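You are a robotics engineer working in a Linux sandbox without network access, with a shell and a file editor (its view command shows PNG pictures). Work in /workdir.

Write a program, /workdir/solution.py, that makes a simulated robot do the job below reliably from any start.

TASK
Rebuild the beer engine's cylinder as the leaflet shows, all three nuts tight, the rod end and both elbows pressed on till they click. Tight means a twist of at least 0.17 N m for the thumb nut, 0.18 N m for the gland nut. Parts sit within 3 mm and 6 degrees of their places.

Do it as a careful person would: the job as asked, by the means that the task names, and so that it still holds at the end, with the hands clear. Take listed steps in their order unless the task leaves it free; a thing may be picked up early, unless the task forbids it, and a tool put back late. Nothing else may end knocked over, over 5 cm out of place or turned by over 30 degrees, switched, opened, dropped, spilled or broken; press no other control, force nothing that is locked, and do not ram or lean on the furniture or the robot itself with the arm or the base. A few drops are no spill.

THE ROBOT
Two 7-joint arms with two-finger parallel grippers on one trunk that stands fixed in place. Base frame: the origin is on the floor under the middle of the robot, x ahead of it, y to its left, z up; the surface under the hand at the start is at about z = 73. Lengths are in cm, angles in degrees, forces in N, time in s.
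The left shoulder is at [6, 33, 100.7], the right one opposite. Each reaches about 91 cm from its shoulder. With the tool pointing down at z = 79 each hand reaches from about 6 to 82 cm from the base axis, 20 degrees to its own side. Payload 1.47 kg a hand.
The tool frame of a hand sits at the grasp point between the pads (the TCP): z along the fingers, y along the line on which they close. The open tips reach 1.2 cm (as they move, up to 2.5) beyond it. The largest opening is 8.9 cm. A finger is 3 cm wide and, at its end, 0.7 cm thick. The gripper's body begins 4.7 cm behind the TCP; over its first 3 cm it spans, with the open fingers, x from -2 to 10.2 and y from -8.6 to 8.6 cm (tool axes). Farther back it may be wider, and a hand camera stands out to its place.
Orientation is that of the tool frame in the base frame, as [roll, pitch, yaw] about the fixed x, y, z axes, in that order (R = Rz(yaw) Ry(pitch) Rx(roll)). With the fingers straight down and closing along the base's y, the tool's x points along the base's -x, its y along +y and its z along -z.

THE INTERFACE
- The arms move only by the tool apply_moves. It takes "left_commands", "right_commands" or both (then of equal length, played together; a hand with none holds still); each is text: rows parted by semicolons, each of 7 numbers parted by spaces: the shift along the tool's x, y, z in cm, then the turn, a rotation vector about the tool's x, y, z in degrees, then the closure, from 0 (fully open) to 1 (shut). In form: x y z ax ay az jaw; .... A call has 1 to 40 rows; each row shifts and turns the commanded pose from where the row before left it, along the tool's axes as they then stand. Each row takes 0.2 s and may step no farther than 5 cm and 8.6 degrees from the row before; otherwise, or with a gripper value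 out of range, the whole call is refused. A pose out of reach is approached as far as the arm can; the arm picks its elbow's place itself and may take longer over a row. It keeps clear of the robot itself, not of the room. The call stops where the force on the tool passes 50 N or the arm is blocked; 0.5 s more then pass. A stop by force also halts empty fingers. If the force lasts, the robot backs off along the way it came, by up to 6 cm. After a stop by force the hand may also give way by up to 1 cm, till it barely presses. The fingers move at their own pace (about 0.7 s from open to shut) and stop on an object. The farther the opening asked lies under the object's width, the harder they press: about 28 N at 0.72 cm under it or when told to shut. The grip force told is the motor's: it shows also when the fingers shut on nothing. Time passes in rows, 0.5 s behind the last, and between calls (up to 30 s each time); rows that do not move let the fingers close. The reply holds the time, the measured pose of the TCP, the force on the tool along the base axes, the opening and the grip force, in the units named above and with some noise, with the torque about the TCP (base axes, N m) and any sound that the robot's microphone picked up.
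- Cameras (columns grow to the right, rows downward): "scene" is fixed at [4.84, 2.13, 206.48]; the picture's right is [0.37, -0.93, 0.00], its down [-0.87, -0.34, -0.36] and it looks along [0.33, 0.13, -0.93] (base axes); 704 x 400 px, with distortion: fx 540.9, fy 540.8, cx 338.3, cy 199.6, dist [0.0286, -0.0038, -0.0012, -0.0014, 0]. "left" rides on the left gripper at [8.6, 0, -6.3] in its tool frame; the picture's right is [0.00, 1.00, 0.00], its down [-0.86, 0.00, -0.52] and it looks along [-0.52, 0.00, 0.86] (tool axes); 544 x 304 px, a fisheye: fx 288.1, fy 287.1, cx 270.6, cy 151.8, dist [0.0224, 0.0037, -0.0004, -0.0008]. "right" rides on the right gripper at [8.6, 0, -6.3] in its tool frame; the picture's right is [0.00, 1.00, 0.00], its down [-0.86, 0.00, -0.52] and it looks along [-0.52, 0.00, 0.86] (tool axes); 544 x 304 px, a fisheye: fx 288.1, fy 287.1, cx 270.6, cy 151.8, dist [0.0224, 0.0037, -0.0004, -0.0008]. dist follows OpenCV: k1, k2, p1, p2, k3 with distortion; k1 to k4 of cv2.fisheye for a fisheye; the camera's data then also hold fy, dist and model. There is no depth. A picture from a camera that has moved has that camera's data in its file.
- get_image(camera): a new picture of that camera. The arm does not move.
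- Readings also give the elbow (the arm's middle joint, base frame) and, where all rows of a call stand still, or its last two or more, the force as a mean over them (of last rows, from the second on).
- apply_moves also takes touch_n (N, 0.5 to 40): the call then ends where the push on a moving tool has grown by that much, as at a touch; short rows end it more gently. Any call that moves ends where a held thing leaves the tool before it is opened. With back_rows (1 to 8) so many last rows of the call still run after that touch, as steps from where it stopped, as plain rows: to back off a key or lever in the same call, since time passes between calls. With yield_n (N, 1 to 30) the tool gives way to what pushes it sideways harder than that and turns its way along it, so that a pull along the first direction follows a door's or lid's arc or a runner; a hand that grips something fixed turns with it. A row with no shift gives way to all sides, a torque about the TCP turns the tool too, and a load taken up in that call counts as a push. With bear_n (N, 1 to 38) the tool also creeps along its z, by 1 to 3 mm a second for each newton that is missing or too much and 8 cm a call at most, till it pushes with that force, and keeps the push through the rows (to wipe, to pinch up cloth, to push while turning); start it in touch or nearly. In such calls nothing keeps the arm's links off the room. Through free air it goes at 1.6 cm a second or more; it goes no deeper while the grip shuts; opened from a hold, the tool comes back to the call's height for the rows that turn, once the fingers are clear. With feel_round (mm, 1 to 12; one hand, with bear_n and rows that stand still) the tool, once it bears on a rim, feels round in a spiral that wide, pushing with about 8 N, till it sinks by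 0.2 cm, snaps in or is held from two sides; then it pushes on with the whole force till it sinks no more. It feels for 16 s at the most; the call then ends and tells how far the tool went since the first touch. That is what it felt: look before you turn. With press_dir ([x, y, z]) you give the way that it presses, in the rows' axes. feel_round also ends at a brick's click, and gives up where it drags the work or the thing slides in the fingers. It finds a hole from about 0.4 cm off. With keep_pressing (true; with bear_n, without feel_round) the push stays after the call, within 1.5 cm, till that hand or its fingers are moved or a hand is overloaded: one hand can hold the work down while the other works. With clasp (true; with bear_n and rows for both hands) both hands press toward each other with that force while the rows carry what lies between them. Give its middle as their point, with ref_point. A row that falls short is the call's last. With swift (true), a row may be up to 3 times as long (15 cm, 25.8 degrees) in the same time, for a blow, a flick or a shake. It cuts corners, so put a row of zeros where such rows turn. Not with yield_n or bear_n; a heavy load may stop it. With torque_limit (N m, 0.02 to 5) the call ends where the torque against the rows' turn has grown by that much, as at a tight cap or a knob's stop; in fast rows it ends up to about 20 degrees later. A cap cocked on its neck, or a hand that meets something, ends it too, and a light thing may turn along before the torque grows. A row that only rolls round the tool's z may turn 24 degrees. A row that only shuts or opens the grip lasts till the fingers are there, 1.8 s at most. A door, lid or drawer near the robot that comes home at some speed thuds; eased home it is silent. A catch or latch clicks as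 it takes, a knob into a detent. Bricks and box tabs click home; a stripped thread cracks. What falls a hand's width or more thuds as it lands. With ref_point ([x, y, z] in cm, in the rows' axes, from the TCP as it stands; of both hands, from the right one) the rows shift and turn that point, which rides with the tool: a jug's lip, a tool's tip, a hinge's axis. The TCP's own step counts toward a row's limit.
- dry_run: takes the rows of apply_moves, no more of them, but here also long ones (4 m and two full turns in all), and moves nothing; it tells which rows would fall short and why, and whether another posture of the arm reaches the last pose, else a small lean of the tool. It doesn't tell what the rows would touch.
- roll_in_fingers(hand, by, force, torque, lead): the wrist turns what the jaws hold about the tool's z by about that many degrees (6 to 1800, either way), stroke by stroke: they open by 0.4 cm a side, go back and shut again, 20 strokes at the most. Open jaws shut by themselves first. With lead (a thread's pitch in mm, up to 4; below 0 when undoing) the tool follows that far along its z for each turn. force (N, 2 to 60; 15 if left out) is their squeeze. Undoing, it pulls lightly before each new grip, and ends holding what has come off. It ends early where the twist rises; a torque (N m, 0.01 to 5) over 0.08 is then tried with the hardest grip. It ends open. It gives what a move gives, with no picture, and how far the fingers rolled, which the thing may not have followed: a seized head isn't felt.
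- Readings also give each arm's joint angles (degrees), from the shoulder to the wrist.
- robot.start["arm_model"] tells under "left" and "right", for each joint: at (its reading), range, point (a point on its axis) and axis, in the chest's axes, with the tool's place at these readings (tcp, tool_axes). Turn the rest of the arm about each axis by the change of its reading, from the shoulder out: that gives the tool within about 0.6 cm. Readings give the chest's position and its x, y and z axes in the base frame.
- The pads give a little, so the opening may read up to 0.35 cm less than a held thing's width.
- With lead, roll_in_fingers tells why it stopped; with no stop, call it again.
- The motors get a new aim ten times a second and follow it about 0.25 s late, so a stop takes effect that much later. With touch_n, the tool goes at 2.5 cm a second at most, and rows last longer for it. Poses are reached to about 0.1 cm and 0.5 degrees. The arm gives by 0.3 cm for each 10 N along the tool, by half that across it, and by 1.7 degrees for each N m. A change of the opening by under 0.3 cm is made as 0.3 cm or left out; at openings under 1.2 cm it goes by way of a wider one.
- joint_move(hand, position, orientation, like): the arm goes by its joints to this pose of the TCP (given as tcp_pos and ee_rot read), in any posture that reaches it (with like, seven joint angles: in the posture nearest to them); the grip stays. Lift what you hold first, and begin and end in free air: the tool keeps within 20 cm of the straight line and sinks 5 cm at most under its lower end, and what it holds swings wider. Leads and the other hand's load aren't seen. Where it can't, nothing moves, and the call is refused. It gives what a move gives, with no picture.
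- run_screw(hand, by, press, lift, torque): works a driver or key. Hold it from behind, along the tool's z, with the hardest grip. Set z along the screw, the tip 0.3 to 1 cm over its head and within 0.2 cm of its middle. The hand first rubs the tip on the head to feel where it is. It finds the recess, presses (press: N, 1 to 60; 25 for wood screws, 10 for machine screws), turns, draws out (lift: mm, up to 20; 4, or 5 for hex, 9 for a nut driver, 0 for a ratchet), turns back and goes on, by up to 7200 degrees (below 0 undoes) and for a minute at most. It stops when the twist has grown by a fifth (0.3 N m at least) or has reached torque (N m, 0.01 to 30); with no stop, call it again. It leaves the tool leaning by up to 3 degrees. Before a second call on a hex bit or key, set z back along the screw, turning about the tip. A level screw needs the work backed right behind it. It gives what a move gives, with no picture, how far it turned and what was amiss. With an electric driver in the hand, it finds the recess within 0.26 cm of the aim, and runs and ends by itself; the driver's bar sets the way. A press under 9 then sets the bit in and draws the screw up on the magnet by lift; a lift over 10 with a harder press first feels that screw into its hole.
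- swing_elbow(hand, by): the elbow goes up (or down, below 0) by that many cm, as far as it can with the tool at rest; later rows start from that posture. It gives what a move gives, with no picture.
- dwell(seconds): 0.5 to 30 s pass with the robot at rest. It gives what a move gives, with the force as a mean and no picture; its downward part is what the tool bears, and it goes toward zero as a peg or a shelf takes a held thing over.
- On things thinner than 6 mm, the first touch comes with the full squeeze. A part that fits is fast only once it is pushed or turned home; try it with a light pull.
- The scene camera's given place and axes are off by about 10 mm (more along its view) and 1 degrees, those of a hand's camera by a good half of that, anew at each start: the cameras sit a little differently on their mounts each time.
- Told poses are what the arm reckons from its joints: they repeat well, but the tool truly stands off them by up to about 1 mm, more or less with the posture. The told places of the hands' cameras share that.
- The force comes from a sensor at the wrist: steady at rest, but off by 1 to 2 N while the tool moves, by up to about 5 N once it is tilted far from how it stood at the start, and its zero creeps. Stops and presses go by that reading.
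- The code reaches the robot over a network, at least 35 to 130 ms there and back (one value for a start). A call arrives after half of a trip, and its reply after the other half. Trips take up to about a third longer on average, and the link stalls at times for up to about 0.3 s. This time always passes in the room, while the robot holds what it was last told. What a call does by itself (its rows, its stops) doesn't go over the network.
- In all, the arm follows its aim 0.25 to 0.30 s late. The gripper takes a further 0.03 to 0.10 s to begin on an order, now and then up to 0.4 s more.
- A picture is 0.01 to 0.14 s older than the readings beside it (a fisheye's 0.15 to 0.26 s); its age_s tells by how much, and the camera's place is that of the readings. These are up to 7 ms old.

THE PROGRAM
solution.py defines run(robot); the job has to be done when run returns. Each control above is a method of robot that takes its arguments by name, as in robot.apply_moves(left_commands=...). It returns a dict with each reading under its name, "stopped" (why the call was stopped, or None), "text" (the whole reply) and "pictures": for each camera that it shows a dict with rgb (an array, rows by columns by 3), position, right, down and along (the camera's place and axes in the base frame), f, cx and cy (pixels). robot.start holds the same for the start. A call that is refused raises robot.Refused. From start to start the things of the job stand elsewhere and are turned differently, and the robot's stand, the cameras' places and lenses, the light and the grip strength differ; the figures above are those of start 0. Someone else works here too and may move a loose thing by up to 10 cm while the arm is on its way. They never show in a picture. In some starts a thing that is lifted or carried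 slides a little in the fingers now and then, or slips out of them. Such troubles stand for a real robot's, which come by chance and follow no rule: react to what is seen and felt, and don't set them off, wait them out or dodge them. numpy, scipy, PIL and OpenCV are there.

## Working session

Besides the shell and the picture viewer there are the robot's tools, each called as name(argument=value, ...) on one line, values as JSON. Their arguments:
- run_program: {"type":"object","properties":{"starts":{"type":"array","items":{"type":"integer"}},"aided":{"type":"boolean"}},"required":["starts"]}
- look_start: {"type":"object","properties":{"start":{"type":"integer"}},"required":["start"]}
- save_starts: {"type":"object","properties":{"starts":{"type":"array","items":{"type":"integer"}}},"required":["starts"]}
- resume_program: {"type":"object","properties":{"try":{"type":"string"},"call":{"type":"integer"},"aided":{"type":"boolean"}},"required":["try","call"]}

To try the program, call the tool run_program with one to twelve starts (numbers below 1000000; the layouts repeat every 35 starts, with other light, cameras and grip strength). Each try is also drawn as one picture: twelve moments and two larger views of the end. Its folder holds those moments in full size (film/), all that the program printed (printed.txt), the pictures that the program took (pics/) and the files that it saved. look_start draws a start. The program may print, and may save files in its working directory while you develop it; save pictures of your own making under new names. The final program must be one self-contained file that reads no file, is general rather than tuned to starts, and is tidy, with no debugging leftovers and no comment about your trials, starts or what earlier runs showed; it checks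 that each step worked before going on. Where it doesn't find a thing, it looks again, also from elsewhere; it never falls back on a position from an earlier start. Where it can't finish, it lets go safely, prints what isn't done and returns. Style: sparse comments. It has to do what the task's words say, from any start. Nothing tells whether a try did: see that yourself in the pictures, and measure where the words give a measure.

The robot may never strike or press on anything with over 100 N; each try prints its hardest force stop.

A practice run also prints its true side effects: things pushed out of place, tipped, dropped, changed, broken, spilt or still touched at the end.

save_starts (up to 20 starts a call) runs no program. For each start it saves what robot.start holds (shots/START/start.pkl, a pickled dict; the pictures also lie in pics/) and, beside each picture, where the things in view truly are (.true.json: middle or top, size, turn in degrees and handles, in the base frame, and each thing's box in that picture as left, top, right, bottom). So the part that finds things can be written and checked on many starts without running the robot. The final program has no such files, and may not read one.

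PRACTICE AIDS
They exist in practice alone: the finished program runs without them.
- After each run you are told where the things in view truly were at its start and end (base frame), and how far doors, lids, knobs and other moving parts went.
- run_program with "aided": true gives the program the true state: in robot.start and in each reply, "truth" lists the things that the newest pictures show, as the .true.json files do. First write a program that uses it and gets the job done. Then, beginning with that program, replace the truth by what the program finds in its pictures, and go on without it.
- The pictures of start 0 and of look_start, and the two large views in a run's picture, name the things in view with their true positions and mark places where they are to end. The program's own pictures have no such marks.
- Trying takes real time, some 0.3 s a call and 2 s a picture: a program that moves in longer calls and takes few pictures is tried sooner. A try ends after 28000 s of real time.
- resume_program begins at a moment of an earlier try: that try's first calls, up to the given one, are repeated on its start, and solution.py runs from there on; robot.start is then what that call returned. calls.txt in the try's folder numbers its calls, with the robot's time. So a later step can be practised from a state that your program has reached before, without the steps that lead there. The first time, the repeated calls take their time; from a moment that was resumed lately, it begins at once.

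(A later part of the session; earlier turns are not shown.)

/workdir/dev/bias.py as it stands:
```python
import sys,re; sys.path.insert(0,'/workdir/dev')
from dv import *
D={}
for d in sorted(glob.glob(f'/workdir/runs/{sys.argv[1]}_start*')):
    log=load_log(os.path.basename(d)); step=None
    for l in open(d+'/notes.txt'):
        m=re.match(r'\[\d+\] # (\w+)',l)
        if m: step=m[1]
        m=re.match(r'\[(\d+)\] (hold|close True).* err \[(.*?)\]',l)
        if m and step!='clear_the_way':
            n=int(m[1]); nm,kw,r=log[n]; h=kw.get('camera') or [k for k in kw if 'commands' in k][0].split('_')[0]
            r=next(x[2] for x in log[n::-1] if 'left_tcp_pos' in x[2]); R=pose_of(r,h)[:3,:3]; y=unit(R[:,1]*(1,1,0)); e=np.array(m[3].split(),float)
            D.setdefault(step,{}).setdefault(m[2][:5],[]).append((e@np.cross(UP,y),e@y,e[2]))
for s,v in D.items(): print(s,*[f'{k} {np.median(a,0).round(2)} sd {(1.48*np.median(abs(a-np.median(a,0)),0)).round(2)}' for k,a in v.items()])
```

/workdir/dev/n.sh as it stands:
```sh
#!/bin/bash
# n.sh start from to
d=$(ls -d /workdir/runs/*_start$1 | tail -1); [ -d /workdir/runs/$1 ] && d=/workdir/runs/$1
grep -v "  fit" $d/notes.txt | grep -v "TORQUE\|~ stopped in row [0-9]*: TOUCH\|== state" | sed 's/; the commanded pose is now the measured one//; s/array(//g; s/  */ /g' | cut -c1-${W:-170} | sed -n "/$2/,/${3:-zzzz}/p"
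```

```bash
cd /workdir && cat src/j_handle.py
```

```text
# ---------------------------------------------------------------- taking and seating parts

ROD_TIP = [Lathe([(17.5, 0.5), (20.82, 0.5), (PISTON_TALL, 0.33)], rims=[(20.82, 0.5), (PISTON_TALL, 0.33)])]
BARREL_MOUTH = [Lathe([(11.08, 2.69), (11.1, 2.69), (11.11, 2.41), (BARREL_TALL, 2.41)], [(11.1, 2.2), (BARREL_TALL, 2.2)],
                      rims=[(11.1, 2.69), (11.11, 2.41), (BARREL_TALL, 2.41), (BARREL_TALL, 2.2)])]
HARDEST = 40.0


class Handler(Planner):
    def screens(self, part, near=None):
        return screens_at(part.centre if near is None else near[:3, 3], [t for t in self.things if t is not part])

    def refit(self, part, shots):
        """Corrects a loose part's pose from near; False if it is not there."""
        how = dict(reaches=(9, 7, 5, 4, 3, 2, 2, 1.5), screens=self.screens(part))
        if self.standing(part):
            fits = [judged_fit(shots, part, T, (0.1, 0.03, 1, 8), **how) for T in spout_ways(shots, part, part.pose)]
            fit = max(fits, key=lambda f: f.merit)
        else:
            fit = resting_fit(shots, part, part.pose, **how)
        if fit.count < 15 or fit.merit < part.faint:
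            return False
        part.pose = fit.pose
        return True

    def standing(self, part):
        return part.name.endswith("elbow") and part.pose[2, 2] > 0.9

    def close_on(self, hand, part, grip, take):
        """Goes from the hovering pose to take and closes; False if the part is not between the fingers."""
        hand.go(take @ shift(z=-CLOSE))
        near = take @ shift(z=-0.6)
        reply = hand.follow(glide(hand.aim, near, step=0.4) + glide(near, take, step=0.15), still=1, touch_n=4)
        if not reply["stopped"] or hand.off(take)[0] < 0.25 + 0.15 * grip.grounded:
            if grip.grounded:
                hand.slide(-0.5 * UP, 0.07, touch_n=3)
                hand.slide(0.1 * UP, still=1)
            hand.jaws(grip.width - SQUEEZES.get(part.name, 0.9))
            least = max(grip.width - 0.35 - 0.25 * (part.name in SQUEEZES), 0.2)
            if least < hand.opening < grip.width + 0.3 and hand.reading("grasp_force") > 1:
                hand.way = grip
                hand.held, hand.grip, hand.clasp = part, inv(hand.pose) @ take @ inv(grip.pose), hand.opening
                hand.grip[1, 3] = inv(grip.pose)[1, 3]
                part.pose = None
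                return True
            hand.jaws(grip.gap)
        hand.go(take @ shift(z=-HOVER))
        return False

    def grasp(self, part, move):
        """Looks at the part from near, closes on it and lifts it a little; False if that came to nothing."""
        hand, grip = move.hand, move.grip
        hand.other.park()
        hand.jaws(grip.gap)
        hand.travel(move.take @ shift(z=-HOVER))
        take, shots = move.take, []
        for distance in (HOVER, CLOSE):
            if shots:
                hand.go(take @ shift(z=-distance), still=2)
            shots.append(hand.shoot())
            there = self.refit(part, shots[-1:]) and (len(shots) == 1 or self.refit(part, shots))
            take = min((T @ grip.pose for T in part.variants(part.pose, 1)), key=lambda T: abs(T - move.take)[:3, :3].sum())
            if not there or norm(take[:3, 3] - move.take[:3, 3]) > 0.9 or between(take[:3, 1], move.take[:3, 1]) > 10:
                hand.go(move.take @ shift(z=-HOVER))
                if not there:
                    self.seek([part])
                return False
        part.tries.append(take)
        if not self.close_on(hand, part, grip, take):
            return False
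        hand.slide(3 * UP, still=2)
        hand.check_hold()
        if part.name in LONG:
            self.look_at_hold(hand, hand.shoot())
            hand.slide(max(BENCH + 3 - part.balls(hand.pose @ hand.grip)[:, 2].min(), 0) * UP)
        part.tries.clear()
        return True

    def pick_up(self, part, choose):
        """Takes a part by the move that choose gives, and returns that move; a cramped part gets room first."""
        for _ in range(9):
            move = len(part.tries) < 4 and choose()
            if move and self.grasp(part, move):
                return move
            if not move and not (len(part.tries) < 4 and self.make_room(part, choose)):
                self.drag_clear(part)
        raise Trouble(f"the {part.name} could not be taken")

    def put_aside(self, part):
        move = self.pick_up(part, lambda: self.move_aside(part))
        self.bring(move)
        self.let_go(move)

    def make_room(self, part, choose):
        """Puts aside the neighbour that keeps the hands from a part; False if there is none."""
        near = [p for p in self.parts if p.loose and p is not part and p.pose is not None
                and apart(p.pose, part.pose) < 6 + p.skin[:, 2].max()]
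        for other in sorted(near, key=lambda p: apart(p.pose, part.pose))[:3]:
            pose, other.pose = other.pose, None
            move = choose()
            other.pose = pose
            if move and self.move_aside(other):
                self.put_aside(other)
                return True
        return False

    @staticmethod
    def barrel_in_hand(shot, grip, pads):
        """How the barrel sits in the fingers, told by its near mouth, where the glass shows best."""
        view, along = inv(shot.place()) @ shot.tool, grip[:3, 2]

        def held(x):
            return frame(pads + (x[2], x[3], 0), turn((0, x[1], 0))) @ frame(-pads - x[0] * along) @ grip

        sight = Sight(shot, BARREL_MOUTH, lambda x: view @ held(x), clear=True, masked=False)
        sight.image = np.maximum(3 * (shot.smooth - cv2.GaussianBlur(shot.smooth, (0, 0), 8)) + 100, 0)
        fits = [Fit([sight], (slid, angle, 0, 0), (0.1, 2 * bool(angle), 0.07, 0.04), (3, 2, 1.5, 1.5))
                for slid in np.arange(0, 2.9, 0.15) for angle in range(-20, 21, 4)]
        fit = max((f for f in fits if not 0 < abs(f.x[1]) < 4.5),
                  key=lambda f: f.share - 0.3 * abs(f.x[2]) - 0.04 * (f.x[0] > 0.2) - 0.08 * bool(f.x[1]))
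        moved = fit.share > 0.5 and (fit.x[0] > 0.2 or fit.x[1])
        return held(fit.x * (1, 1, 1, 0)) if moved else grip

    def look_at_hold(self, hand, shot):
        """Corrects how the part sits in the fingers: it can slide and turn in the plane of the pads."""
        part, pads = hand.held, (tip_reach(hand.opening) - 0.7) * UP
        if part.name == "barrel" and carry(inv(hand.grip), pads)[2] > 8.5:
            hand.grip = self.barrel_in_hand(shot, hand.grip, pads)
            return

        def held(x):
            return frame(pads + x[:3], turn((x[5], x[3], 0))) @ frame(-pads) @ hand.grip @ spin(z=x[4])

        view = inv(shot.place()) @ shot.tool
        sight = part.sight(shot, lambda x: view @ held(x), self.screens(part, shot.tool))

        def fitted(start, play, reaches):
            fit = Fit([sight], start, (play, 0.02, play, 18 * play, 4 * (not part.round), 3 * play * start.any()), reaches)
            fit.merit = fit.share * math.sqrt(0.1 + colour_match([shot], part, shot.tool @ held(fit.x)))
            return fit

        kept, slid = fitted(np.zeros(6), 0.03, (4, 3, 2, 2, 1.5)), fitted(np.zeros(6), 0.3, (10, 8, 6, 4, 3, 2, 2, 1.5))
        best, long = slid if slid.share > kept.share + 0.12 else kept, part.name in LONG
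        if (kept if long else best).share < 0.5:
            down = unit(shot.tool[2, :3] * (-1, 0, -1))
            starts = [np.r_[far * down, angle, 0, 0] for far in np.arange(0, 3.1, 0.6) for angle in range(-24, 25, 3 if long else 12)]
            fits = [fitted(x, 0.3, (8, 6, 4, 3, 2, 2, 1.5)) for x in starts
                    if finger_depth(part.balls(held(x))[:, :3], hand.opening - 1).min() < 0.05]
            least = max(1.25 * (kept if long else best).merit + 0.08, best.merit + 0.02)
            best = max([f for f in fits if f.count > 0.6 * best.count and f.merit > least], key=lambda f: f.merit, default=best)
        hand.grip = held(best.x)

    def look_at_seat(self, hand, shot, host):
        """The bottom end's frame as this hand now finds it, shifted to suit the thing that takes the part."""
        held = [(hand.held.solids, shot.tool @ hand.grip)] if hand.held and hand.held.name != "barrel" else []
        base, reaches = hand.base, (4, 3, 2, 2, 1.5)
        fit = level_fit([shot], BOTTOM_END, base, (0.1, 0.1, 0.04, 0.2), reaches, screens=held + self.screens(self.base))
        if fit.count > 60 and fit.share > 0.35:
            base = fit.pose
        hosts = [p for p in self.parts if p.name == "top end" and not p.loose and p is not host]
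        for host in hosts * bool(shot.tool[2, 3] > BENCH + 16 and apart(shot.tool, base) < 14) + [host] * bool(host):
            solids = ROD_TIP if host.name == "piston" else host.solids
            fit = level_fit([shot], solids, base @ inv(self.base.pose) @ host.pose, (0.1, 0.1, 0.02, 0.3 * (not host.round)),
                            reaches, screens=held + self.screens(host))
            if fit.count > 20 and fit.share > 0.35:
                base = fit.pose @ inv(host.pose) @ self.base.pose
        return base

    def lower(self, hand, goal, seat):
        """Lowers the part, slowly where it can catch, until it touches; gives the height left."""
        z, poses = hand.aim[2, 3] - goal[2, 3], []
        aside, top = (hand.aim - goal)[:3, 3] * (1, 1, 0), min(z, max(seat.catches, default=z) - 1.5)
        while z > seat.release - 0.12:
            z -= 0.1 if any(-0.15 < z - edge < 0.65 for edge in (*seat.catches, seat.release)) else 0.4
            poses.append(frame(z * UP + aside * ramp(z, top - 3, top)) @ goal)
        hand.follow(poses, still=2, touch_n=3)
        hand.check_hold()
        return hand.pose[2, 3] - goal[2, 3]

    def sidestep(self, hand, goal):
        """Bears lightly on the rim that a wide part has met and steps away from it; False if it bears all round."""
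        for _ in range(6):
            if hand.push[2] < 4:
                hand.slide(-0.07 * UP, still=3)
        lever = 100 * np.cross(UP, hand.moment((hand.pose @ hand.grip)[:3, 3])) / max(hand.push[2], 1)
        if hand.push[2] < 4:
            return True
        if norm(lever) < 0.8:
            return False
        goal[:3, 3] -= 0.13 * unit(lever)
        hand.go(above(goal, hand.aim[2, 3] - goal[2, 3] + 0.6), 0.3)
        hand.tare()
        return True

    def feel(self, hand, force=9):
        """Feels round for the hole on whose rim the part stands."""
        down = hand.pose[:3, :3].T @ -UP
        hand.play([hand.row()] * 2, bear_n=force, feel_round=3, press_dir=[round(float(v), 4) for v in down])
        hand.check_hold()

    def press(self, hand, home, limit=HARDEST, click=False):
        """Pushes straight down, giving way sideways, until the tool bears at the height home or it has clicked."""
        clicks, firm = self.clicks, 14
        for _ in range(50):
            push, left = hand.push, hand.pose[2, 3] - home
            if self.clicks > clicks or push[2] > limit or left < -0.5 or left < 0.1 and push[2] > firm and not click:
                break
            step = min(np.clip(left, 0.3, 0.5), 0.025 * (limit + 4 - push[2]), 6 / max(push[2], 1))
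            if hand.slide((0.008 * push[0], 0.008 * push[1], -step), still=2, bound=True)["stopped"]:
                break
            if hand.pose[2, 3] - home < left - 0.12:
                firm = max(firm, hand.push[2] + 10)
        left = hand.pose[2, 3] - home
        hand.relax()
        return self.clicks > clicks or left < (0.05 if click else 0.2)

    def bring(self, move):
        """Carries the held part over its seat, aims it and lowers it past all catches; gives the tool's seated pose."""
        hand, seat = move.hand, move.seat
        for attempt in range(3):
            over = above(hand.base @ move.end @ inv(hand.grip), seat.rise + 1)
            if attempt:
                hand.slide((over[2, 3] - hand.aim[2, 3]) * UP, still=2)
            else:
                hand.travel(over)
            hand.check_hold()
            shot = hand.shoot()
            self.look_at_hold(hand, shot)
            end = self.look_at_seat(hand, shot, seat.host) @ move.end
            over = above(end @ inv(hand.grip), seat.rise + 1)
            if np.greater(hand.off(over), (1.2, 5)).any():
                hand.travel(over)
                self.look_at_hold(hand, hand.shoot())
            goal = end @ inv(hand.grip)
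            aside = np.zeros(3) if seat.aside is None else hand.base[:3, :3] @ seat.aside
            hand.settle(frame(aside + seat.rise * UP) @ goal)
            hand.tare()
            if self.enter(hand, goal, seat):
                return goal
        raise Trouble(f"the {hand.held.name} does not go in")

    def enter(self, hand, goal, seat):
        """Lowers the part past all catches and feels for the way where it meets one; False if it stays out or tips."""
        wide, searched = hand.held.name in LONG, False
        for _ in range(7 if wide else len(seat.catches) + 1):
            height = self.lower(hand, goal, seat)
            if height < seat.inside or hand.held.name == "piston flap":
                break
            searched = True
            if wide and self.sidestep(hand, goal):
                continue
            if seat.force and height < min(seat.catches) + 0.2:
                self.press(hand, goal[2, 3] + seat.inside - 0.3, seat.force)
            if hand.pose[2, 3] - goal[2, 3] > max(height - 0.2, seat.inside):
                self.feel(hand, seat.force or 9)
                hand.relax()
            if seat.aside is None or height < max(seat.catches) - 1.5:
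                goal[:2, 3] = hand.pose[:2, 3]
            if hand.pose[2, 3] - goal[2, 3] > max(height - 0.15, seat.inside):
                return False
        if hand.pose[2, 3] - goal[2, 3] > seat.inside:
            return False
        axis = hand.grip[:3, 2]
        if searched and hand.held.name != "barrel":
            self.look_at_hold(hand, hand.shoot())
        return between(hand.grip[:3, 2], axis) < (3 if wide else 10)

    def let_go(self, move):
        """Opens the fingers and backs off; the part is taken to be on its seat."""
        hand = move.hand
        hand.held.pose, hand.held = self.base.pose @ move.end, None
        hand.jaws(move.grip.slack)
        hand.back_off()

    def height_in(self, part, seat):
        """How far above its seat a part stands that is on its way in; infinite for any other."""
        D = inv(self.base.pose @ seat.poses[0]) @ part.pose
        inside = norm(D[:2, 3]) < 0.5 and D[2, 2] > 0.97 and -1 < D[2, 3] < max(seat.catches, default=1)
        return D[2, 3] if inside else math.inf

    def deliver(self, part, seat):
        """Brings the part into its seat, by way of other places if need be; the hand still holds it."""
        part.seat, height = seat, self.height_in(part, seat)
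        if height < math.inf:
            move, take = self.retake(part, seat)
            goal = above(take, -height)
            if height > 0.3 and not self.enter(move.hand, goal, seat):
                raise Trouble(f"the {part.name} does not go in")
            return move, goal
        for _ in range(7):
            move = self.pick_up(part, lambda: self.next_move(part, seat))
            goal = self.bring(move)
            if move.seat is seat:
                return move, goal
            self.let_go(move)
        raise Trouble(f"the {part.name} gets no nearer to its seat")

    def look_near(self, hand, part, elsewhere=False):
        """A picture of a fitted part, from another pose if asked or if the present one shows too little of it."""
        hand.other.park()
        P = part.balls()[::1 + len(part.skin) // 60, :3]
        P = P[P[:, 2] > part.centre[2]]
        screens, eye = self.screens(part), carry(hand.pose, CAMERA)

        def shown(T):
            ray = carry(inv(T), part.centre) - CAMERA
            fair = norm(ray) < 32 and between(ray, (-0.52, 0, 0.86)) < 35 and norm(carry(T, CAMERA) - eye) >= 8 * elsewhere
            return fair * (1 - screened(screens, P, carry(T, CAMERA)).mean())

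        enough = 0.85 if part.name.endswith("elbow") else 0.5
        if shown(hand.pose) < enough:
            yaws = lean_and_yaw(hand.pose)[1] + np.arange(-160, 181, 20)
            views = hand.viewpoints(part.centre, (17, 21, 27), yaws, (-30, -15, 0, 15, 30))
            views.sort(key=lambda v: v[0][0] / 8 + sum(hand.off(v[1])) / 100 - v[2] - 6 * min(shown(v[1]), enough + 0.1))
            for _, pose, _ in views[:3]:
                if shown(pose) > shown(hand.pose) and hand.plan(pose) is not None:
                    hand.travel(pose)
                    break
        return hand.shoot()

    def rod_tip(self, piston):
        """Looks how the piston leans in the barrel; gives how far its rod's tip stands off the axis."""
        tip = carry(self.base.pose, (0, 0, FLOOR + PISTON_TALL))
        hand = min(self.workers, key=lambda h: norm(h.pose[:3, 3] - tip))
        hand.other.park()
        shots, yaw = [], lean_and_yaw(hand.pose)[1]
        for _ in range(2):
            views = hand.viewpoints(tip, (13, 16), yaw + np.arange(-160, 181, 20), (-15, 0, 15))
            views.sort(key=lambda v: v[0][0] / 8 + abs(abs(v[0][1] - yaw) - 80 * len(shots)) / 60 - v[2])
            pose = next((pose for _, pose, _ in views[:5] if hand.plan(pose) is not None), None)
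            if pose is not None:
                hand.travel(pose)
                shots, yaw = shots + [hand.shoot()], lean_and_yaw(pose)[1]

        def leaning(x):
            return shift(z=FLOOR) @ frame(R=swing(UP, (x[0], x[1], PISTON_TALL)))

        sights = [Sight(s, ROD_TIP, lambda x, view=inv(s.place()) @ self.look_at_seat(hand, s, None): view @ leaning(x))
                  for s in shots]
        fits = [Fit(sights, x, (0.3, 0.3)) for x in product((0.01, -0.4, 0.4, -0.8, 0.8), repeat=2) if shots]
        fit = max(fits, key=lambda f: f.share - 0.05 * norm(f.x), default=None)
        if fit is None or fit.share < 0.35:
            raise Trouble("the piston rod is not to be seen")
        piston.pose = self.base.pose @ leaning(fit.x)
        return np.r_[fit.x, 0]

    def misfit(self, hand, part, shots, heights=(0,), play=0.05):
        """How a part near its seat differs from its pose; None if the shots do not show it."""
        pose = self.look_at_seat(hand, shots[-1], None) @ inv(self.base.pose) @ part.pose
        starts = [above(pose, z) for z in heights]
        if self.standing(part):
            starts = [T for start in starts for T in spout_ways(shots, part, start)]
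        if part.name == "barrel seal" and len(starts) > 1:
            starts += [pose @ spin(z=way) @ shift(0.025 * tilt, 0, 0.4) @ spin(y=tilt) @ frame(-part.middle)
                       for way in range(0, 360, 30) for tilt in (10, 20, 30, 42)]
        fits = [judged_fit(shots, part, T, (play, 0.4, 3, 8), reaches=(8, 6, 4, 3, 2, 2, 1.5), screens=self.screens(part))
                for T in starts]
        fit = max(fits, key=lambda f: f.merit * min(f.count, 40) - 0.3 * abs(f.pose[2, 3] - pose[2, 3]))
        return inv(pose) @ fit.pose if fit.merit > part.faint and fit.count > 15 else None

    def locate(self, hand, part):
        """Looks from two sides for a part all along the way into its seat; gives how it differs from its pose."""
        shots = [self.look_near(hand, part, True) for _ in range(2)]
        off = self.misfit(hand, part, shots, np.arange(0, part.seat.rise + 0.5, 0.6), 0.3)
        part.lost = off is None
        if part.lost:
            raise Trouble(f"the {part.name} is not on its seat")
        return off

    def check(self, hand, part, play=0.25):
        """Looks whether the part sits as its pose says; gives how it differs from that."""
        def good(off):
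            return off is not None and abs(off[2, 3]) < play and norm(off[:2, 3]) < 0.3 and between(off[:3, 2], UP) < 5 + 8 * play

        off = self.misfit(hand, part, [self.look_near(hand, part)])
        if not good(off):
            off = self.locate(hand, part)
        if not good(off):
            part.pose = part.pose @ off
            raise Trouble(f"the {part.name} does not sit right")
        return off

    def touch(self, part, opening, top, onward=(0, 0, 0)):
        """Sets the finger tips on the point top of a part, with room to open and go onward; gives the hand and its pose."""
        choices = []
        for hand, pitch in product(self.workers, (0, 15, -15, 30, -34, 40, 50, 66)):
            point = carry(inv(self.base.pose), top)
            tools = [hand.base @ Grip(opening, point, yaw, pitch, (-1.4 * np.sign(pitch), 0)).pose for yaw in range(0, 360, 15)]
            scores = np.minimum(self.approaches(hand, part, tools, opening),
                                self.approaches(hand, part, frame(onward) @ tools, 1.3 * opening))
            choices.append((scores.max() - abs(pitch) / 45, hand, tools[scores.argmax()]))
        score, hand, tool = max(choices, key=lambda c: c[0])
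        if score < BARRED / 2:
            raise Trouble(f"no way to press the {part.name}")
        hand.other.park()
        hand.jaws(opening)
        hand.travel(above(tool, 1.8) @ shift(z=-HOVER))
        tool = self.look_at_seat(hand, hand.shoot(), None) @ inv(hand.base) @ tool
        hand.go(above(tool, 1.8), 1)
        hand.tare()
        hand.go(tool, 0.15, still=2, touch_n=3)
        return hand, tool

    def tamp(self, part, opening, top, click=False):
        """Presses a part home with the finger tips; top is the height of its upper face."""
        hand, tool = self.touch(part, opening, carry(part.pose, top * UP))
        home = self.press(hand, tool[2, 3], click=click)
        if opening:
            hand.slide(0.1 * UP)
            hand.jaws(max(1.3 * opening, hand.opening + 0.8))
        hand.go(above(tool, 1.8))
        hand.go(above(tool, 1.8) @ shift(z=-HOVER), still=2)
        return hand, home

    def drag_clear(self, part):
        """Draws a low part away from what is close by, with the finger tips bearing on it, and looks for it anew."""
        own, others = part.balls(), self.balls([part])
        others = others[(others[:, 2] > own[:, 2].min() + 0.25) & (cdist(others[:, :3], [part.centre])[:, 0] < 10)]
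        part.tries, part.lost = [], True

        def room(by):
            return min(cdist(own[:, :2] + by[:2], others[:, :2]).min(initial=2.5), self.from_edge(own[:, :3] + by).min() - 0.5)

        ways = [turn((0, 0, a))[:, 0] for a in range(0, 360, 10)]
        ways = [w for w in ways if room(2.5 * w) > min(room(0 * w) + 0.5, 2)]
        if np.ptp(own[:, 2]) > (3.4 if part.tilt > 45 else 2.7) or not ways:
            raise Trouble(f"no grip for the {part.name}")
        # Drawn across its axis, a lying part only rolls.
        way = max(ways, key=lambda w: sum(room(t * w) / t for t in (0.5, 1, 2, 3)) + 1.5 * (w @ part.pose[:3, 2]) ** 4)
        crest = own[own[:, 2] > own[:, 2].max() - 0.15, :3]
        top = crest.mean(0) if part.tilt > 45 else crest[(crest @ way).argmax()]
        hand, tool = self.touch(part, 0, top, 2.5 * way)
        down = (tool[:3, :3].T @ -UP).round(4).tolist()
        hand.follow([hand.aim] * 4 + glide(hand.aim, frame(2.5 * way) @ hand.aim, step=0.2), 1, bear_n=4, press_dir=down)
        hand.slide(2 * UP)
        hand.back_off()
        self.seek([part])

    def retake(self, part, seat):
        """Takes hold of a part that sits on its seat; gives the move and the tool's pose."""
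        move = self.choose(part, seat)
        if move is None:
            part.lost = True
            raise Trouble(f"no grip for the {part.name}")
        pose = inv(self.base.pose) @ part.pose
        hand, place = move.hand, (above(move.end, pose[2, 3] - move.end[2, 3]) if part.round else pose) @ move.grip.pose
        hand.other.park()
        hand.jaws(move.grip.gap)
        hand.travel(hand.base @ place @ shift(z=-HOVER))
        take = self.look_at_seat(hand, hand.shoot(), None) @ place
        hand.tare()
        if not self.close_on(hand, part, move.grip, take):
            part.lost = True
            raise Trouble(f"the {part.name} is not on its seat")
        return move, take

    def set_down(self, hand):
        """Puts what the hand holds on a free place."""
        part, best = hand.held, None
        poses = [spot @ T for spot in self.free_spots(part) for T in rests(part, 30)]
        seats = [Seat(poses)] if poses else []
        for seat in seats + ([self.holes(part)] if part.name.endswith("elbow") else []):
            score, end = self.seats(hand, part, hand.way, seat)
            if score > (BARRED / 2 if best is None else best.score):
                best = Move(score, hand, hand.way, None, seat, end)
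        if best is None:
            raise Trouble(f"no place to put the {part.name} down")
        self.bring(best)
        self.let_go(best)

    def draw_off(self, hand):
        """Lifts what the hand holds straight up until it is clear of the cylinder; False if it does not come along."""
        hand.play([hand.row()] * 3)
        pose = hand.pose @ hand.grip
        balls = np.vstack([t.balls() for t in self.things if t.pose is not None and not t.loose and t is not self.leaflet])
        under = balls[cdist(balls[:, :2], pose[None, :2, 3])[:, 0] < np.hypot(*hand.held.skin[:, :2].T).max()]
        rise = max([BENCH + 1, *under[:, 2]]) + 1.5 - hand.held.balls(pose)[:, 2].min()
        if hand.holds() and rise > 0 and hand.slide(rise * UP, still=2, touch_n=25)["stopped"]:
            hand.relax()
            return False
        return hand.holds()

    def empty(self, hand):
        """Sets down what the hand holds, or notes that it has gone."""
        if hand.held and self.draw_off(hand):
            self.set_down(hand)
        if hand.held:
            part, hand.held = hand.held, None
            part.pose, part.lost = frame((*(hand.pose @ hand.grip)[:2, 3], BENCH)), True
            hand.jaws(max(hand.way.gap, hand.opening))
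            hand.slide(hand.pose[:3, 2] * -3, 1, still=2, touch_n=10)

    def recover(self):
        """Empties the hands after a mishap, and looks for what is lost."""
        for hand in self.hands:
            self.empty(hand)
        for part in (p for p in self.parts if p.lost and p.seat and p.pose is not None):
            seated = self.base.pose @ part.seat.poses[0]
            if apart(part.pose, seated) < 6:
                part.pose = seated
                with suppress(Trouble):
                    part.pose = seated @ self.locate(min(self.workers, key=lambda h: apart(h.pose, seated)), part)
        self.seek([p for p in self.parts if p.lost])
```

```bash
cd /workdir && W=150 dev/n.sh 11 "# rod_seal" "# gland" | head -90
```

```text
[499] # rod_seal
[499] move rod seal left p10 w1.8 s3.0 
[510] close False 2.88 0.0 
[510] move rod seal left p10 w1.8 s3.0 
[518] close True 1.44 4.2 err [ 0.01 0.01 -0. ] tilt 0/0
[521] hold err [ 0.13 -0.04 0.12] tilt 0/0
[524] lower 4.74 [ 0.12 -0.06 -0.65] err [ 0.13 -0.01 0.1 ] tilt 6/0
[540] press False 4.71:4 4.70:9 4.61:13 4.33:15 4.32:18 4.32:23 4.32:25 4.31:27 4.29:28 4.27:29 4.22:30 4.21:10 4.21:3 4.22:-0 4.21:1 err [-0.07 0. 0.
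[543] seated rod seal (0.3,-0.2,23.2-25.1 y-137 t25) saw None merit 0.28 n 34
[547] seated rod seal (0.3,-0.2,23.2-25.1 y-137 t25) saw ([-0.15, 0.13, 4.39]), 'tilt 1 yaw -0.0') merit 0.09 n 168
[547] trouble the rod seal does not sit right
[547] !! rod_seal: the rod seal does not sit right
[554] close True 1.76 12.4 err [ 0.27 -0.15 0.04] tilt 25/0
[555] lower 4.43 [-0.01 -0.07 0.07] err [ 0.27 -0.14 0.04] tilt 25/0
[568] press False 4.43:6 4.43:11 4.42:16 4.42:21 4.41:24 4.41:26 4.40:27 4.40:29 4.39:30 4.42:9 4.42:3 4.42:1 err [ 0.32 -0.13 0.06] tilt 23/0
[571] seated rod seal (0.3,-0.2,23.2-25.0 y-136 t24) saw None merit 0.20 n 34
[577] seated rod seal (0.3,-0.2,23.2-25.0 y-136 t24) saw ([-0.06, 0.07, 4.43]), 'tilt 1 yaw 0.0') merit 0.09 n 153
[577] trouble the rod seal does not sit right
[577] !! rod_seal: the rod seal does not sit right
[584] close True 1.76 11.8 err [ 0.29 -0.09 0. ] tilt 24/0
[585] lower 4.41 [-0.18 0.08 0.13] err [ 0.26 -0.11 0. ] tilt 24/0
[600] press False 4.41:6 4.40:11 4.40:16 4.39:19 4.39:23 4.38:26 4.38:28 4.37:30 4.33:31 4.34:8 4.34:2 4.34:2 4.35:2 4.35:0 err [ 0.29 -0.11 0.06] til
[603] seated rod seal (0.2,-0.2,23.2-24.9 y-136 t21) saw None merit 0.20 n 34
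[607] seated rod seal (0.2,-0.2,23.2-24.9 y-136 t21) saw ([-0.22, -0.05, 4.61]), 'tilt 2 yaw -0.0') merit 0.08 n 169
[607] trouble the rod seal does not sit right
[607] !! rod_seal: the rod seal does not sit right
[614] close True 1.73 11.2 err [ 0.19 -0.11 -0.17] tilt 21/0
[615] lower 4.61 [-0.06 -0.13 0.12] err [ 0.26 -0.08 -0.17] tilt 21/0
[630] press False 4.61:6 4.61:11 4.60:17 4.59:20 4.59:23 4.58:26 4.57:28 4.52:29 4.50:30 4.48:30 4.48:9 4.48:3 4.48:1 4.48:0 err [ 0.22 -0.14 -0.14] t
[633] seated rod seal (0.2,-0.1,23.2-24.8 y-137 t17) saw None merit 0.24 n 34
[637] seated rod seal (0.2,-0.1,23.2-24.8 y-137 t17) saw ([-0.16, -0.05, 4.51]), 'tilt 1 yaw -0.0') merit 0.10 n 169
[637] trouble the rod seal does not sit right
[637] !! rod_seal: the rod seal does not sit right
[644] close True 1.73 11.1 err [ 0.18 -0.11 -0.18] tilt 17/0
[645] lower 4.50 [-0.14 0.21 0.37] err [ 0.13 -0.06 -0.19] tilt 17/0
[661] press False 4.49:6 4.49:11 4.48:17 4.46:20 4.45:23 4.41:26 4.39:28 4.36:29 4.33:30 4.30:30 4.29:8 4.29:3 4.29:1 4.29:2 4.29:0 err [ 0.13 -0.13 -
[664] seated rod seal (0.1,-0.1,23.1-24.5 y-137 t13) saw ([0. , 0.01, 0.02]), 'tilt 0 yaw -0.0') merit 0.32 n 34
[664] # gland_nut
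```

```bash
cd /workdir && cat dev/v.py | head -120; grep -n "rod seal" src/*.py
```

```text
import sys; sys.path.insert(0,'/workdir/dev')
from dv import *
exec(sys.argv[1])
src/c_models.py:53:    "rod seal": tube(1.0, 0.88, 0.58),
src/c_models.py:117:        even = self.name in ("barrel seal", "barrel", "piston flap", "rod seal")
src/f_find.py:55:    "rod seal": ("purple", 0.8), "piston flap": ("orange", 0.7), "barrel seal": ("black", 0.5),
src/f_find.py:168:           "rod seal": (90,), "gland nut": (90, 180), "rod end": (0,), "inlet elbow": (-90,), "outlet elbow": (-90,)}
src/h_grips.py:110:          "rod seal": (1.76, 0.4), "gland nut": (3.36, 0.8)}
src/h_grips.py:111:SQUEEZES = {"piston flap": 0.4, "rod seal": 0.45}
src/i_plan.py:6:DROPS = {"thumb nut": (0, 0.6), "gland nut": (0, 0.6), "rod seal": (0.6, 1.3), "inlet valve": (0.3,)}
src/l_job.py:204:                (None, self.tighten_both), ("rod seal", self.rod_seal), ("gland nut", self.gland_nut),
```

```bash
cd /workdir && W=170 dev/n.sh 11 "# gland" | head -70; python3 dev/bias.py 034 2>/dev/null | tail -30
```

```text
[664] # gland_nut
[664] move gland nut left p0 w3.4 s3.8 
[672] close True 3.4 25.3 err [ 0.02 0.03 -0.15] tilt 0/3
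[675] hold err [-0.07 0.01 -0.09] tilt 3/0
[679] lower 4.06 [ 0.02 -0.18 1.1 ] err [-0.04 -0.01 -0.11] tilt 3/0
[680] ~ the left tool went since the first touch: [0.34, -0.06, -0.33] | stopped in row 2: it sank and bears again, or is held from two sides
[680] feel [66.21 6.82 99. ] [-0.27 1.1 7.72] err [-0.05 -0.01 -0.1 ] tilt 3/0
[682] lower 3.78 [-0.08 -0.18 1.1 ] err [-0.09 0.07 -0.13] tilt 4/0
[683] ~ the left tool went since the first touch: [-0.22, -0.01, -0.27] | stopped in row 2: it sank and bears again, or is held from two sides
[683] feel [66.06 6.82 98.76] [-0.54 0.64 7.86] err [-0.08 -0.03 -0.06] tilt 4/0
[686] hold err [-0.1 0. -0.06] tilt 4/0
[691] lower 3.52 [ 0.02 -0.18 0.99] err [-0.15 0.03 -0.07] tilt 4/0
[713] press True 3.51:6 3.50:11 3.10:12 2.70:13 2.34:13 1.82:12 1.54:13 1.09:12 0.60:12 0.28:13 -0.02:13 -0.02:17 -0.03:21 -0.48:17 -0.48:21 -0.49:23 -1.16:17 -1.16:3 -1.
[721] wind False 454 twist -0.00 err [ 0.03 -0.03 1.1 ] tilt 0/0
[723] caught True
[737] strain 1100 0.26/0.25 (0.1,-0.1,18.4-20.4 y28 t0)
[737] wind True 1100 twist 0.26 err [-0.04 0.04 1.03] tilt 0/0
[740] seated gland nut (0.1,-0.1,18.4-20.4 y28 t0) saw ([-0.01, -0.06, 0.02]), 'tilt 1 yaw -0.0') merit 0.60 n 109
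[740] # inlet_elbow
[740] move inlet elbow right p55 w3.3 s5.0 via [-20. 0. 1.1]
[755] close True 3.31 23.0 err [-0.05 -0.06 -0.01] tilt 90/90
[758] hold err [-0.04 0. 0.02] tilt 1/0
[762] lower 0.47 [ 0.02 -0.04 0.07] err [ 0.02 -0.03 0.01] tilt 1/0
[764] move inlet elbow right p-34 w1.8 s1.7 
[772] close True 1.8 24.6 err [-0.01 -0.06 0. ] tilt 0/0
[775] hold err [-0.06 -0.05 0.01] tilt 0/0
[780] lower 0.18 [ 0.22 -0.16 0.68] err [-0.04 -0.11 -0.02] tilt 0/0
[783] press True 0.17:3 0.17:4 0.17:3 err [-0. -0.08 -0.01] tilt 0/0
[786] seated inlet elbow (-6.6,-0.1,2.2-5.5 y-87 t0) saw ([ 0.01, -0.06, 0.17]), 'tilt 1 yaw 4.7') merit 0.51 n 85
[790] seated inlet elbow (-6.6,-0.1,2.2-5.5 y-87 t0) saw ([ 0.07, -0.03, 0.17]), 'tilt 0 yaw 2.8') merit 0.20 n 212
[797] close True 1.8 20.3 err [-0.01 -0.03 0.15] tilt 0/0
[798] turned [ 0.02 -0.08 0.04] [ 0.44 -0.53 -0.03]
[801] seated inlet elbow (-6.6,0.0,2.2-5.5 y-92 t0) saw ([ 0.01, -0. , 0.2 ]), 'tilt 0 yaw -1.1') merit 0.68 n 85
[817] ~ heard: snap
[820] press True 0.21:4 0.21:9 0.19:12 0.15:15 0.14:18 0.13:22 0.13:25 0.13:28 0.12:30 0.06:33 0.09:5 0.10:3 0.11:1 
[824] seated inlet elbow (-6.6,-0.1,2.1-5.4 y-91 t0) saw ([ 0.01, -0.01, 0.09]), 'tilt 0 yaw -1.4') merit 0.55 n 76
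[824] # outlet_elbow
[824] move outlet elbow right p55 w3.3 s6.1 via [-20. -6. 1.1]
[835] close True 3.31 22.5 err [ 0.01 -0.12 -0.01] tilt 90/90
[838] hold err [-0.04 -0.06 0.05] tilt 1/0
[843] lower 0.35 [0.1 0.07 0.04] err [ 0.04 -0.07 0.14] tilt 1/0
[845] move outlet elbow left p0 w1.8 s2.6 
[856] close True 1.8 24.2 err [-0.04 0.04 -0.02] tilt 0/0
[859] hold err [ 0.03 -0. -0.07] tilt 0/0
[864] lower 0.13 [-0.2 0.05 0.79] err [-0.01 0.03 -0.07] tilt 0/0
[867] press True 0.13:3 0.12:5 0.13:3 err [ 0.04 0.04 -0.07] tilt 0/0
[870] seated outlet elbow (-5.2,-0.1,15.5-18.8 y-91 t0) saw ([-0.01, -0.04, 0.05]), 'tilt 0 yaw -0.9') merit 0.55 n 66
[883] ~ heard: snap
[885] press True 0.07:7 0.06:10 0.06:14 0.05:16 0.05:19 0.04:23 -0.04:26 -0.03:4 -0.04:2 
[889] seated outlet elbow (-5.3,-0.1,15.4-18.7 y-91 t0) saw ([ 0.01, -0.05, 0. ]), 'tilt 1 yaw -2.1') merit 0.67 n 63
[889] # rod_end
[889] move rod end right p52 w1.9 s3.9 
[900] close True 1.87 22.7 err [-0.02 -0.06 0.03] tilt 97/97
[903] hold err [-0.32 0.11 -0.06] tilt 0/2
[908] lower 1.16 [0. 0.02 1.08] err [-0.28 0.1 -0.02] tilt 2/0
[919] press True 0.49:6 0.47:12 0.48:16 -0.41:10 -0.42:13 -0.43:16 -0.44:19 -1.03:15 -1.00:4 -1.00:2 -0.99:1 err [-1.27 0.72 0.28] tilt 55/0
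[920] lower -0.34 [0.11 0.17 0.81] err [-1.27 0.72 0.28] tilt 55/0
[921] hold err [-1.22 0.69 1. ] tilt 55/3
[928] ~ stopped in row 3: the held thing left the tool
[929] press True -0.35:4 -0.36:7 -0.37:11 -0.38:14 -0.39:18 -0.42:20 -1.32:0 -1.06:-0 err [-0.94 0.45 2.01] tilt 54/3
[932] seated rod end (-1.8,1.0,22.8-25.7 y77 t82) saw None merit 0.24 n 73
[938] seated rod end (-1.8,1.0,22.8-25.7 y77 t82) saw None merit 0.14 n 149
[938] trouble the rod end is not on its seat
[938] !! rod_end: the rod end is not on its seat
[945] seated rod end (-1.8,1.0,22.8-25.7 y77 t82) saw ([-0.18, 0.02, -0.11]), 'tilt 1 yaw -0.0') merit 0.22 n 153
[952] close True 1.84 24.6 err [-1.85 1. -0.55] tilt 82/0
[957] ~ stopped in row 3: the force on the tool passed its limit at 50 N (the readings are from after the stop)
[958] press True -0.05:3 -0.06:7 -0.08:10 -0.09:13 -1.18:1 -0.96:-0 err [-1.8 1.03 -0.55] tilt 84/1
[959] ~ heard: thud
[961] seated rod end (-15.5,0.7,-0.6-2.4 y-92 t97) saw None merit 0.15 n 66
valve close [0.01 0.02 0.07] sd [0.05 0.05 0.  ] hold [ 0.07 -0.    0.04] sd [0.09 0.03 0.04]
lower_seal close [-0.02 -0.    0.08] sd [0.08 0.05 0.01] hold [ 0.04 -0.01  0.01] sd [0.09 0.06 0.04]
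barrel close [0.03 0.02 0.02] sd [0.04 0.06 0.  ] hold [0.03 0.01 0.01] sd [0.04 0.07 0.04]
piston close [0.07 0.01 0.  ] sd [0.05 0.06 0.  ] hold [ 0.06  0.01 -0.  ] sd [0.05 0.06 0.02]
flap close [ 0.02 -0.01  0.04] sd [0.05 0.04 0.  ] hold [ 0.06 -0.01  0.04] sd [0.06 0.03 0.04]
upper_seal close [-0.26  0.01  0.08] sd [0.06 0.04 0.  ] hold [ 0.01  0.03 -0.08] sd [0.06 0.04 0.07]
top_end close [ 0.02 -0.    0.01] sd [0.07 0.05 0.01] hold [ 0.03  0.01 -0.01] sd [0.03 0.07 0.04]
first_nut close [0.05 0.01 0.01] sd [0.03 0.05 0.  ] hold [0.08 0.   0.02] sd [0.04 0.04 0.06]
second_nut close [0.06 0.   0.01] sd [0.05 0.03 0.  ] hold [ 0.08  0.01 -0.01] sd [0.03 0.03 0.06]
tighten_both close [ 0.03 -0.01 -0.02] sd [0.07 0.02 0.08]
rod_seal close [ 0.05 -0.    0.  ] sd [0.03 0.04 0.  ] hold [0.09 0.01 0.03] sd [0.06 0.04 0.03]
gland_nut close [ 0.   -0.   -0.06] sd [0.03 0.04 0.04] hold [-0.1   0.03 -0.1 ] sd [0.06 0.08 0.07]
inlet_elbow close [ 0.02 -0.02  0.  ] sd [0.08 0.07 0.01] hold [0.03 0.01 0.01] sd [0.07 0.08 0.07]
outlet_elbow close [-0.01 -0.01  0.  ] sd [0.06 0.05 0.01] hold [-0.01  0.   -0.03] sd [0.05 0.06 0.07]
rod_end close [ 0.   -0.01  0.02] sd [0.11 0.05 0.01] hold [-0.03 -0.01 -0.01] sd [0.12 0.06 0.22]
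```

```bash
cd /workdir && W=170 dev/n.sh 11 "# rod_end" | tail -32; cat dev/dv.py | head -120
```

```text
[1192] no move
[1215] sought [('rod end', [-1.4, -3.5, 17.3]), 93, '(9.8,44.3,-0.3-2.1 y169 t97)')] merit 0.34 n 41
[1215] dragged rod end
[1215] aside rod end None (9.8,44.3,-0.3-2.1 y169 t97)
[1215] no move
[1240] sought [('rod end', [4.4, 6.8, 1.4]), 93, '(9.8,44.3,-0.3-2.1 y169 t97)')] merit 0.69 n 22
[1240] dragged rod end
[1240] aside rod end None (9.8,44.3,-0.3-2.1 y169 t97)
[1240] no move
[1259] sought [('rod end', [-6.9, -1.7, 3.7]), 90, '(9.8,44.3,-0.3-2.1 y169 t97)')] merit 0.52 n 21
[1259] dragged rod end
[1259] aside rod end ('right', 'lean 63 w3.6 g4.2 c2.2 s4.1') (9.8,44.3,-0.3-2.1 y169 t97)
[1259] move rod end right p90 w3.6 s4.1 via [-12.2 -20. 1.1]
[1265] aside rod end None (9.8,44.3,-0.3-2.1 y169 t97)
[1265] no move
[1328] sought [('rod end', [ 9.9, 44.2, 0.8]), 97, '(9.8,44.3,-0.3-2.1 y169 t97)')] merit 0.47 n 269
[1328] dragged rod end
[1328] move rod end left p52 w1.9 s3.8 
[1344] sought [('rod end', [ 9.9, 45.4, 1.8]), 2, '(9.8,44.3,-0.3-2.1 y169 t97)')] merit 0.48 n 87
[1344] move rod end left p10 w1.9 s3.7 
[1360] sought [('rod end', [ 9.9, 45.4, 1.8]), 0, '(9.8,44.3,-0.3-2.1 y169 t97)')] merit 0.65 n 85
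[1360] move rod end left p10 w1.9 s3.7 
[1374] sought [('rod end', [ 9.7, 44.3, 0.8]), 97, '(9.8,44.3,-0.3-2.1 y169 t97)')] merit 0.48 n 80
[1374] move rod end left p52 w1.9 s3.8 
[1382] close True 1.87 23.3 err [-0.06 -0.06 0.03] tilt 97/97
[1385] hold err [ 0.01 -0.09 0.03] tilt 1/0
[1388] lower 0.79 [ 0.32 -0.01 1.07] err [-0.07 -0.05 -0.05] tilt 1/0
[1392] ~ heard: snap
[1395] press True 0.71:5 0.50:9 0.40:15 -0.07:14 -0.06:4 -0.05:1 -0.05:1 err [-0.01 -0.13 -0.01] tilt 1/0
[1398] seated rod end (0.1,-0.2,23.0-26.6 y-27 t1) saw ([-0.02, 0.03, -0.05]), 'tilt 1 yaw 0.0') merit 0.66 n 66
[1398] !! all done
[1399] !! real 3433 cpu 285
import sys,pickle,glob,os,json,time
def _load(files):
    src=''.join(open(f).read() for f in files)
    exec(compile(src,'<src>','exec'),globals())
_load(sorted(glob.glob('/workdir/src/[a-y]_*.py')))
np.set_printoptions(precision=3,suppress=True,linewidth=170)
def old_shot(d,n,mount,hand=None):
    c=pickle.load(open(f'/workdir/{d}/{n}.pkl','rb'))
    if hand is None: hand=min(HANDS,key=lambda h:norm(c[h+'_pose'][0]-c['position']))
    s=Shot(c,mount,frame(*c[hand+'_pose']),c[hand+'_open']); s.raw=c; s.name=n; return s
def draw(sights,x,sc=4,pad=12,box=None,dots=True):
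    shot=sights[0].shot
    for s in sights: s.outline(x)
    uv=np.vstack([s.uv for s in sights])
    if box is None:
        lo=np.maximum(uv.min(0)-pad,0).astype(int); hi=np.minimum(uv.max(0)+pad,shot.size).astype(int)
    else: lo,hi=np.array(box[:2]),np.array(box[2:])
    im=shot.rgb[lo[1]:hi[1],lo[0]:hi[0],::-1]
    if sc>20: sc=sc/max(im.shape[:2])
    im=cv2.resize(im,None,fx=sc,fy=sc,interpolation=cv2.INTER_CUBIC)
    if dots:
      for p in uv: cv2.circle(im,tuple(np.round(((p-lo+.5)*sc-.5)*16).astype(int)),16,(255,0,255),-1,cv2.LINE_AA,4)
    return np.ascontiguousarray(im[::-1,::-1]) if shot.fisheye else im
def tile(ims,width=1900,out='/tmp/m.png',labels=None):
    rows=[[]];w=0
    for i,im in enumerate(ims):
        im=np.ascontiguousarray(im)
        if labels: cv2.putText(im,str(labels[i]),(3,13),0,0.45,(0,0,0),3);cv2.putText(im,str(labels[i]),(3,13),0,0.45,(0,255,255),1)
        if w+im.shape[1]>width and rows[-1]: rows.append([]);w=0
        rows[-1].append(im);w+=im.shape[1]
    R=[]
    for r in rows:
        h=max(i.shape[0] for i in r); R.append(np.hstack([np.pad(i,((0,h-i.shape[0]),(0,2),(0,0))) for i in r]))
    W=max(r.shape[1] for r in R)
    cv2.imwrite(out,np.vstack([np.pad(r,((0,2),(0,W-r.shape[1]),(0,0))) for r in R]))
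def measure(items,x0,spread,names,reaches=(5,4,3,2,2,1.5,1.5,1.5)):
    """items: (shot, solids(x), relative(x)); dimensions are parameters too."""
    class S(Sight):
        def __init__(s,shot,f,rel,clear=False,masked=True): Sight.__init__(s,shot,None,rel,clear=clear,masked=masked); s.f=f
        def outline(s,x):
            s.solids=s.f(x); Sight.outline(s,x); s.x0=x.copy()
            s.eye=inv(s.relative(x))[:3,3]; s.step=max(0.08,3.0*norm(s.eye)/s.shot.focal[0])
            s.allP=np.vstack([q.edges(s.eye,s.step)[0] for q in s.solids])
            from scipy.spatial import cKDTree
            s.idx=cKDTree(s.allP).query(s.P)[1] if len(s.P) else np.zeros(0,int)
        def misses(s,x):
            P=np.vstack([q.edges(s.eye,s.step)[0] for q in s.f(x)])
            if len(P)!=len(s.allP):
                P2=np.vstack([q.edges(s.eye,s.step)[0] for q in s.f(2*s.x0-x)])
                P=2*s.allP-P2 if len(P2)==len(s.allP) else s.allP
            return ((s.shot.lens(carry(s.relative(x),P[s.idx]))-s.target)*s.normal).sum(1)
    ss=[S(*i) for i in items]
    f=Fit(ss,x0,spread,reaches)
    print(' '.join(f'{n}={v:.3f}({e:.3f})' for n,v,e in zip(names,f.x,f.error) if e>0)); print('share',np.round(f.shares,2))
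    return f,ss
class Pm:
    def __init__(s,/,**k): s.names=list(k); s.x0=[v[0] for v in k.values()]; s.sp=[v[1] for v in k.values()]
    def __call__(s,x):
        class O: pass
        o=O(); o.__dict__.update(zip(s.names,x)); return o

if os.path.exists('/tmp/m.png'): os.remove('/tmp/m.png')

def pose_of(r,h): return frame(r[h+'_tcp_pos'],Rotation.from_euler('xyz',r[h+'_ee_rot'],degrees=True).as_matrix())
def rundir(k):
    return sorted(glob.glob(f'/workdir/runs/*_start{k}'))[-1] if isinstance(k,int) else sorted(glob.glob(f'/workdir/runs/{k}*'))[0]
def load_log(k): return sum((pickle.load(open(f,'rb')) for f in sorted(glob.glob(rundir(k)+'/log*.pkl'))),[])
def log_shots(log,mounts=None):
    mounts=mounts or {h:np.zeros(6) for h in HANDS+('scene',)}
    out=[];last=log[0][2]
    for i,(name,kw,r) in enumerate(log):
        if isinstance(r,dict) and 'left_tcp_pos' in r: last=r
        if name=='get_image':
            c=kw['camera']
            s=Shot(r['pictures'][c],mounts[c]) if c=='scene' else Shot(r['pictures'][c],mounts[c],pose_of(last,c),last[c+'_opening'])
            s.cam=c;s.call=i;s.truth=r.get('truth'); out.append(s)
    return out
def survey_data(k):
    f=f'/tmp/sv_{k}.pkl'
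    log=pickle.load(open(sorted(glob.glob(f'/workdir/runs/*_start{k}'))[0]+'/log.pkl','rb'))
    if os.path.exists(f):
        mounts,base=pickle.load(open(f,'rb')); shots=log_shots(log,mounts)
    else:
        shots=log_shots(log); base=pickle.load(open('/tmp/fix.pkl','rb'))[k%35]; base[2,3]=73
        mounts={'scene':np.zeros(6)}
        for h in HANDS:
            m=[s for s in shots if s.cam==h]
            if m: base=calibrate(m,base).pose; mounts[h]=m[0].mount
        pickle.dump((mounts,base),open(f,'wb')); shots=log_shots(log,mounts)
    st=log[0][2]; truth={}
    for r in [st]+[r for n,_,r in log if n=='get_image']:
        tr=r.get('truth') or []
        for t in (tr if isinstance(tr,list) else sum(tr.values(),[])): truth[(t['name'],tuple(t['centre']))]=t
    return [s for s in shots if s.cam!='scene'],base,[t for t in truth.values() if 'stopper' not in t['name']],[s for s in shots if s.cam=='scene']
def show_fits(k,lo=0,hi=10**9,sc=380,tags=None,plain=False):
    log=load_log(k); b,fits=pickle.load(open(rundir(k)+'/fits.pkl','rb')); ims=[];labs=[]
    for n,tag,call,uv,share in fits:
        if not lo<=n<=hi or (tags and tag not in tags) or call<=b: continue
        r=log[call-b][2]; rgb=list(r['pictures'].values())[0]['rgb']
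        l=np.maximum(uv.min(0)-25,0).astype(int); h=np.minimum(uv.max(0)+25,(544,304)).astype(int)
        im=(255*(rgb[l[1]:h[1],l[0]:h[0],::-1]/255.)**0.75).astype(np.uint8); f=sc/max(im.shape[:2])
        im=cv2.resize(im,None,fx=f,fy=f,interpolation=cv2.INTER_CUBIC)
        if not plain:
          for p in uv: cv2.circle(im,tuple(np.round(((p-l+.5)*f-.5)*16).astype(int)),14,(255,0,255),-1,cv2.LINE_AA,4)
        ims.append(im[::-1,::-1]); labs.append(f'{call} {tag} {share:.2f}')
    tile(ims,labels=labs)
def show_pics(k,calls=None,lo=0,hi=10**9,f=0.85):
    log=load_log(k); b,_=pickle.load(open(rundir(k)+'/fits.pkl','rb')); ims=[];labs=[]
    for i,(n,kw,r) in enumerate(log):
        if n=='get_image' and (i+b in calls if calls else lo<=i+b<=hi):
            im=(255*(list(r['pictures'].values())[0]['rgb'][...,::-1]/255.)**0.75).astype(np.uint8)
            im=cv2.resize(im,None,fx=f,fy=f,interpolation=cv2.INTER_CUBIC)
            ims.append(im if kw['camera']=='scene' else im[::-1,::-1]); labs.append(i+b)
    tile(ims,labels=labs)
def truths(k,name,lo=0,hi=10**9):
    log=load_log(k); b,_=pickle.load(open(rundir(k)+'/fits.pkl','rb')); last=None
    for i,(n,kw,r) in enumerate(log):
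        if isinstance(r,dict) and lo<=i+b<=hi:
            t=[(t['centre'],t['yaw'],t['tilt']) for t in r.get('truth') or [] if t['name'].endswith(name)]
            if t and t!=last: print(i+b,n,t); last=t
```

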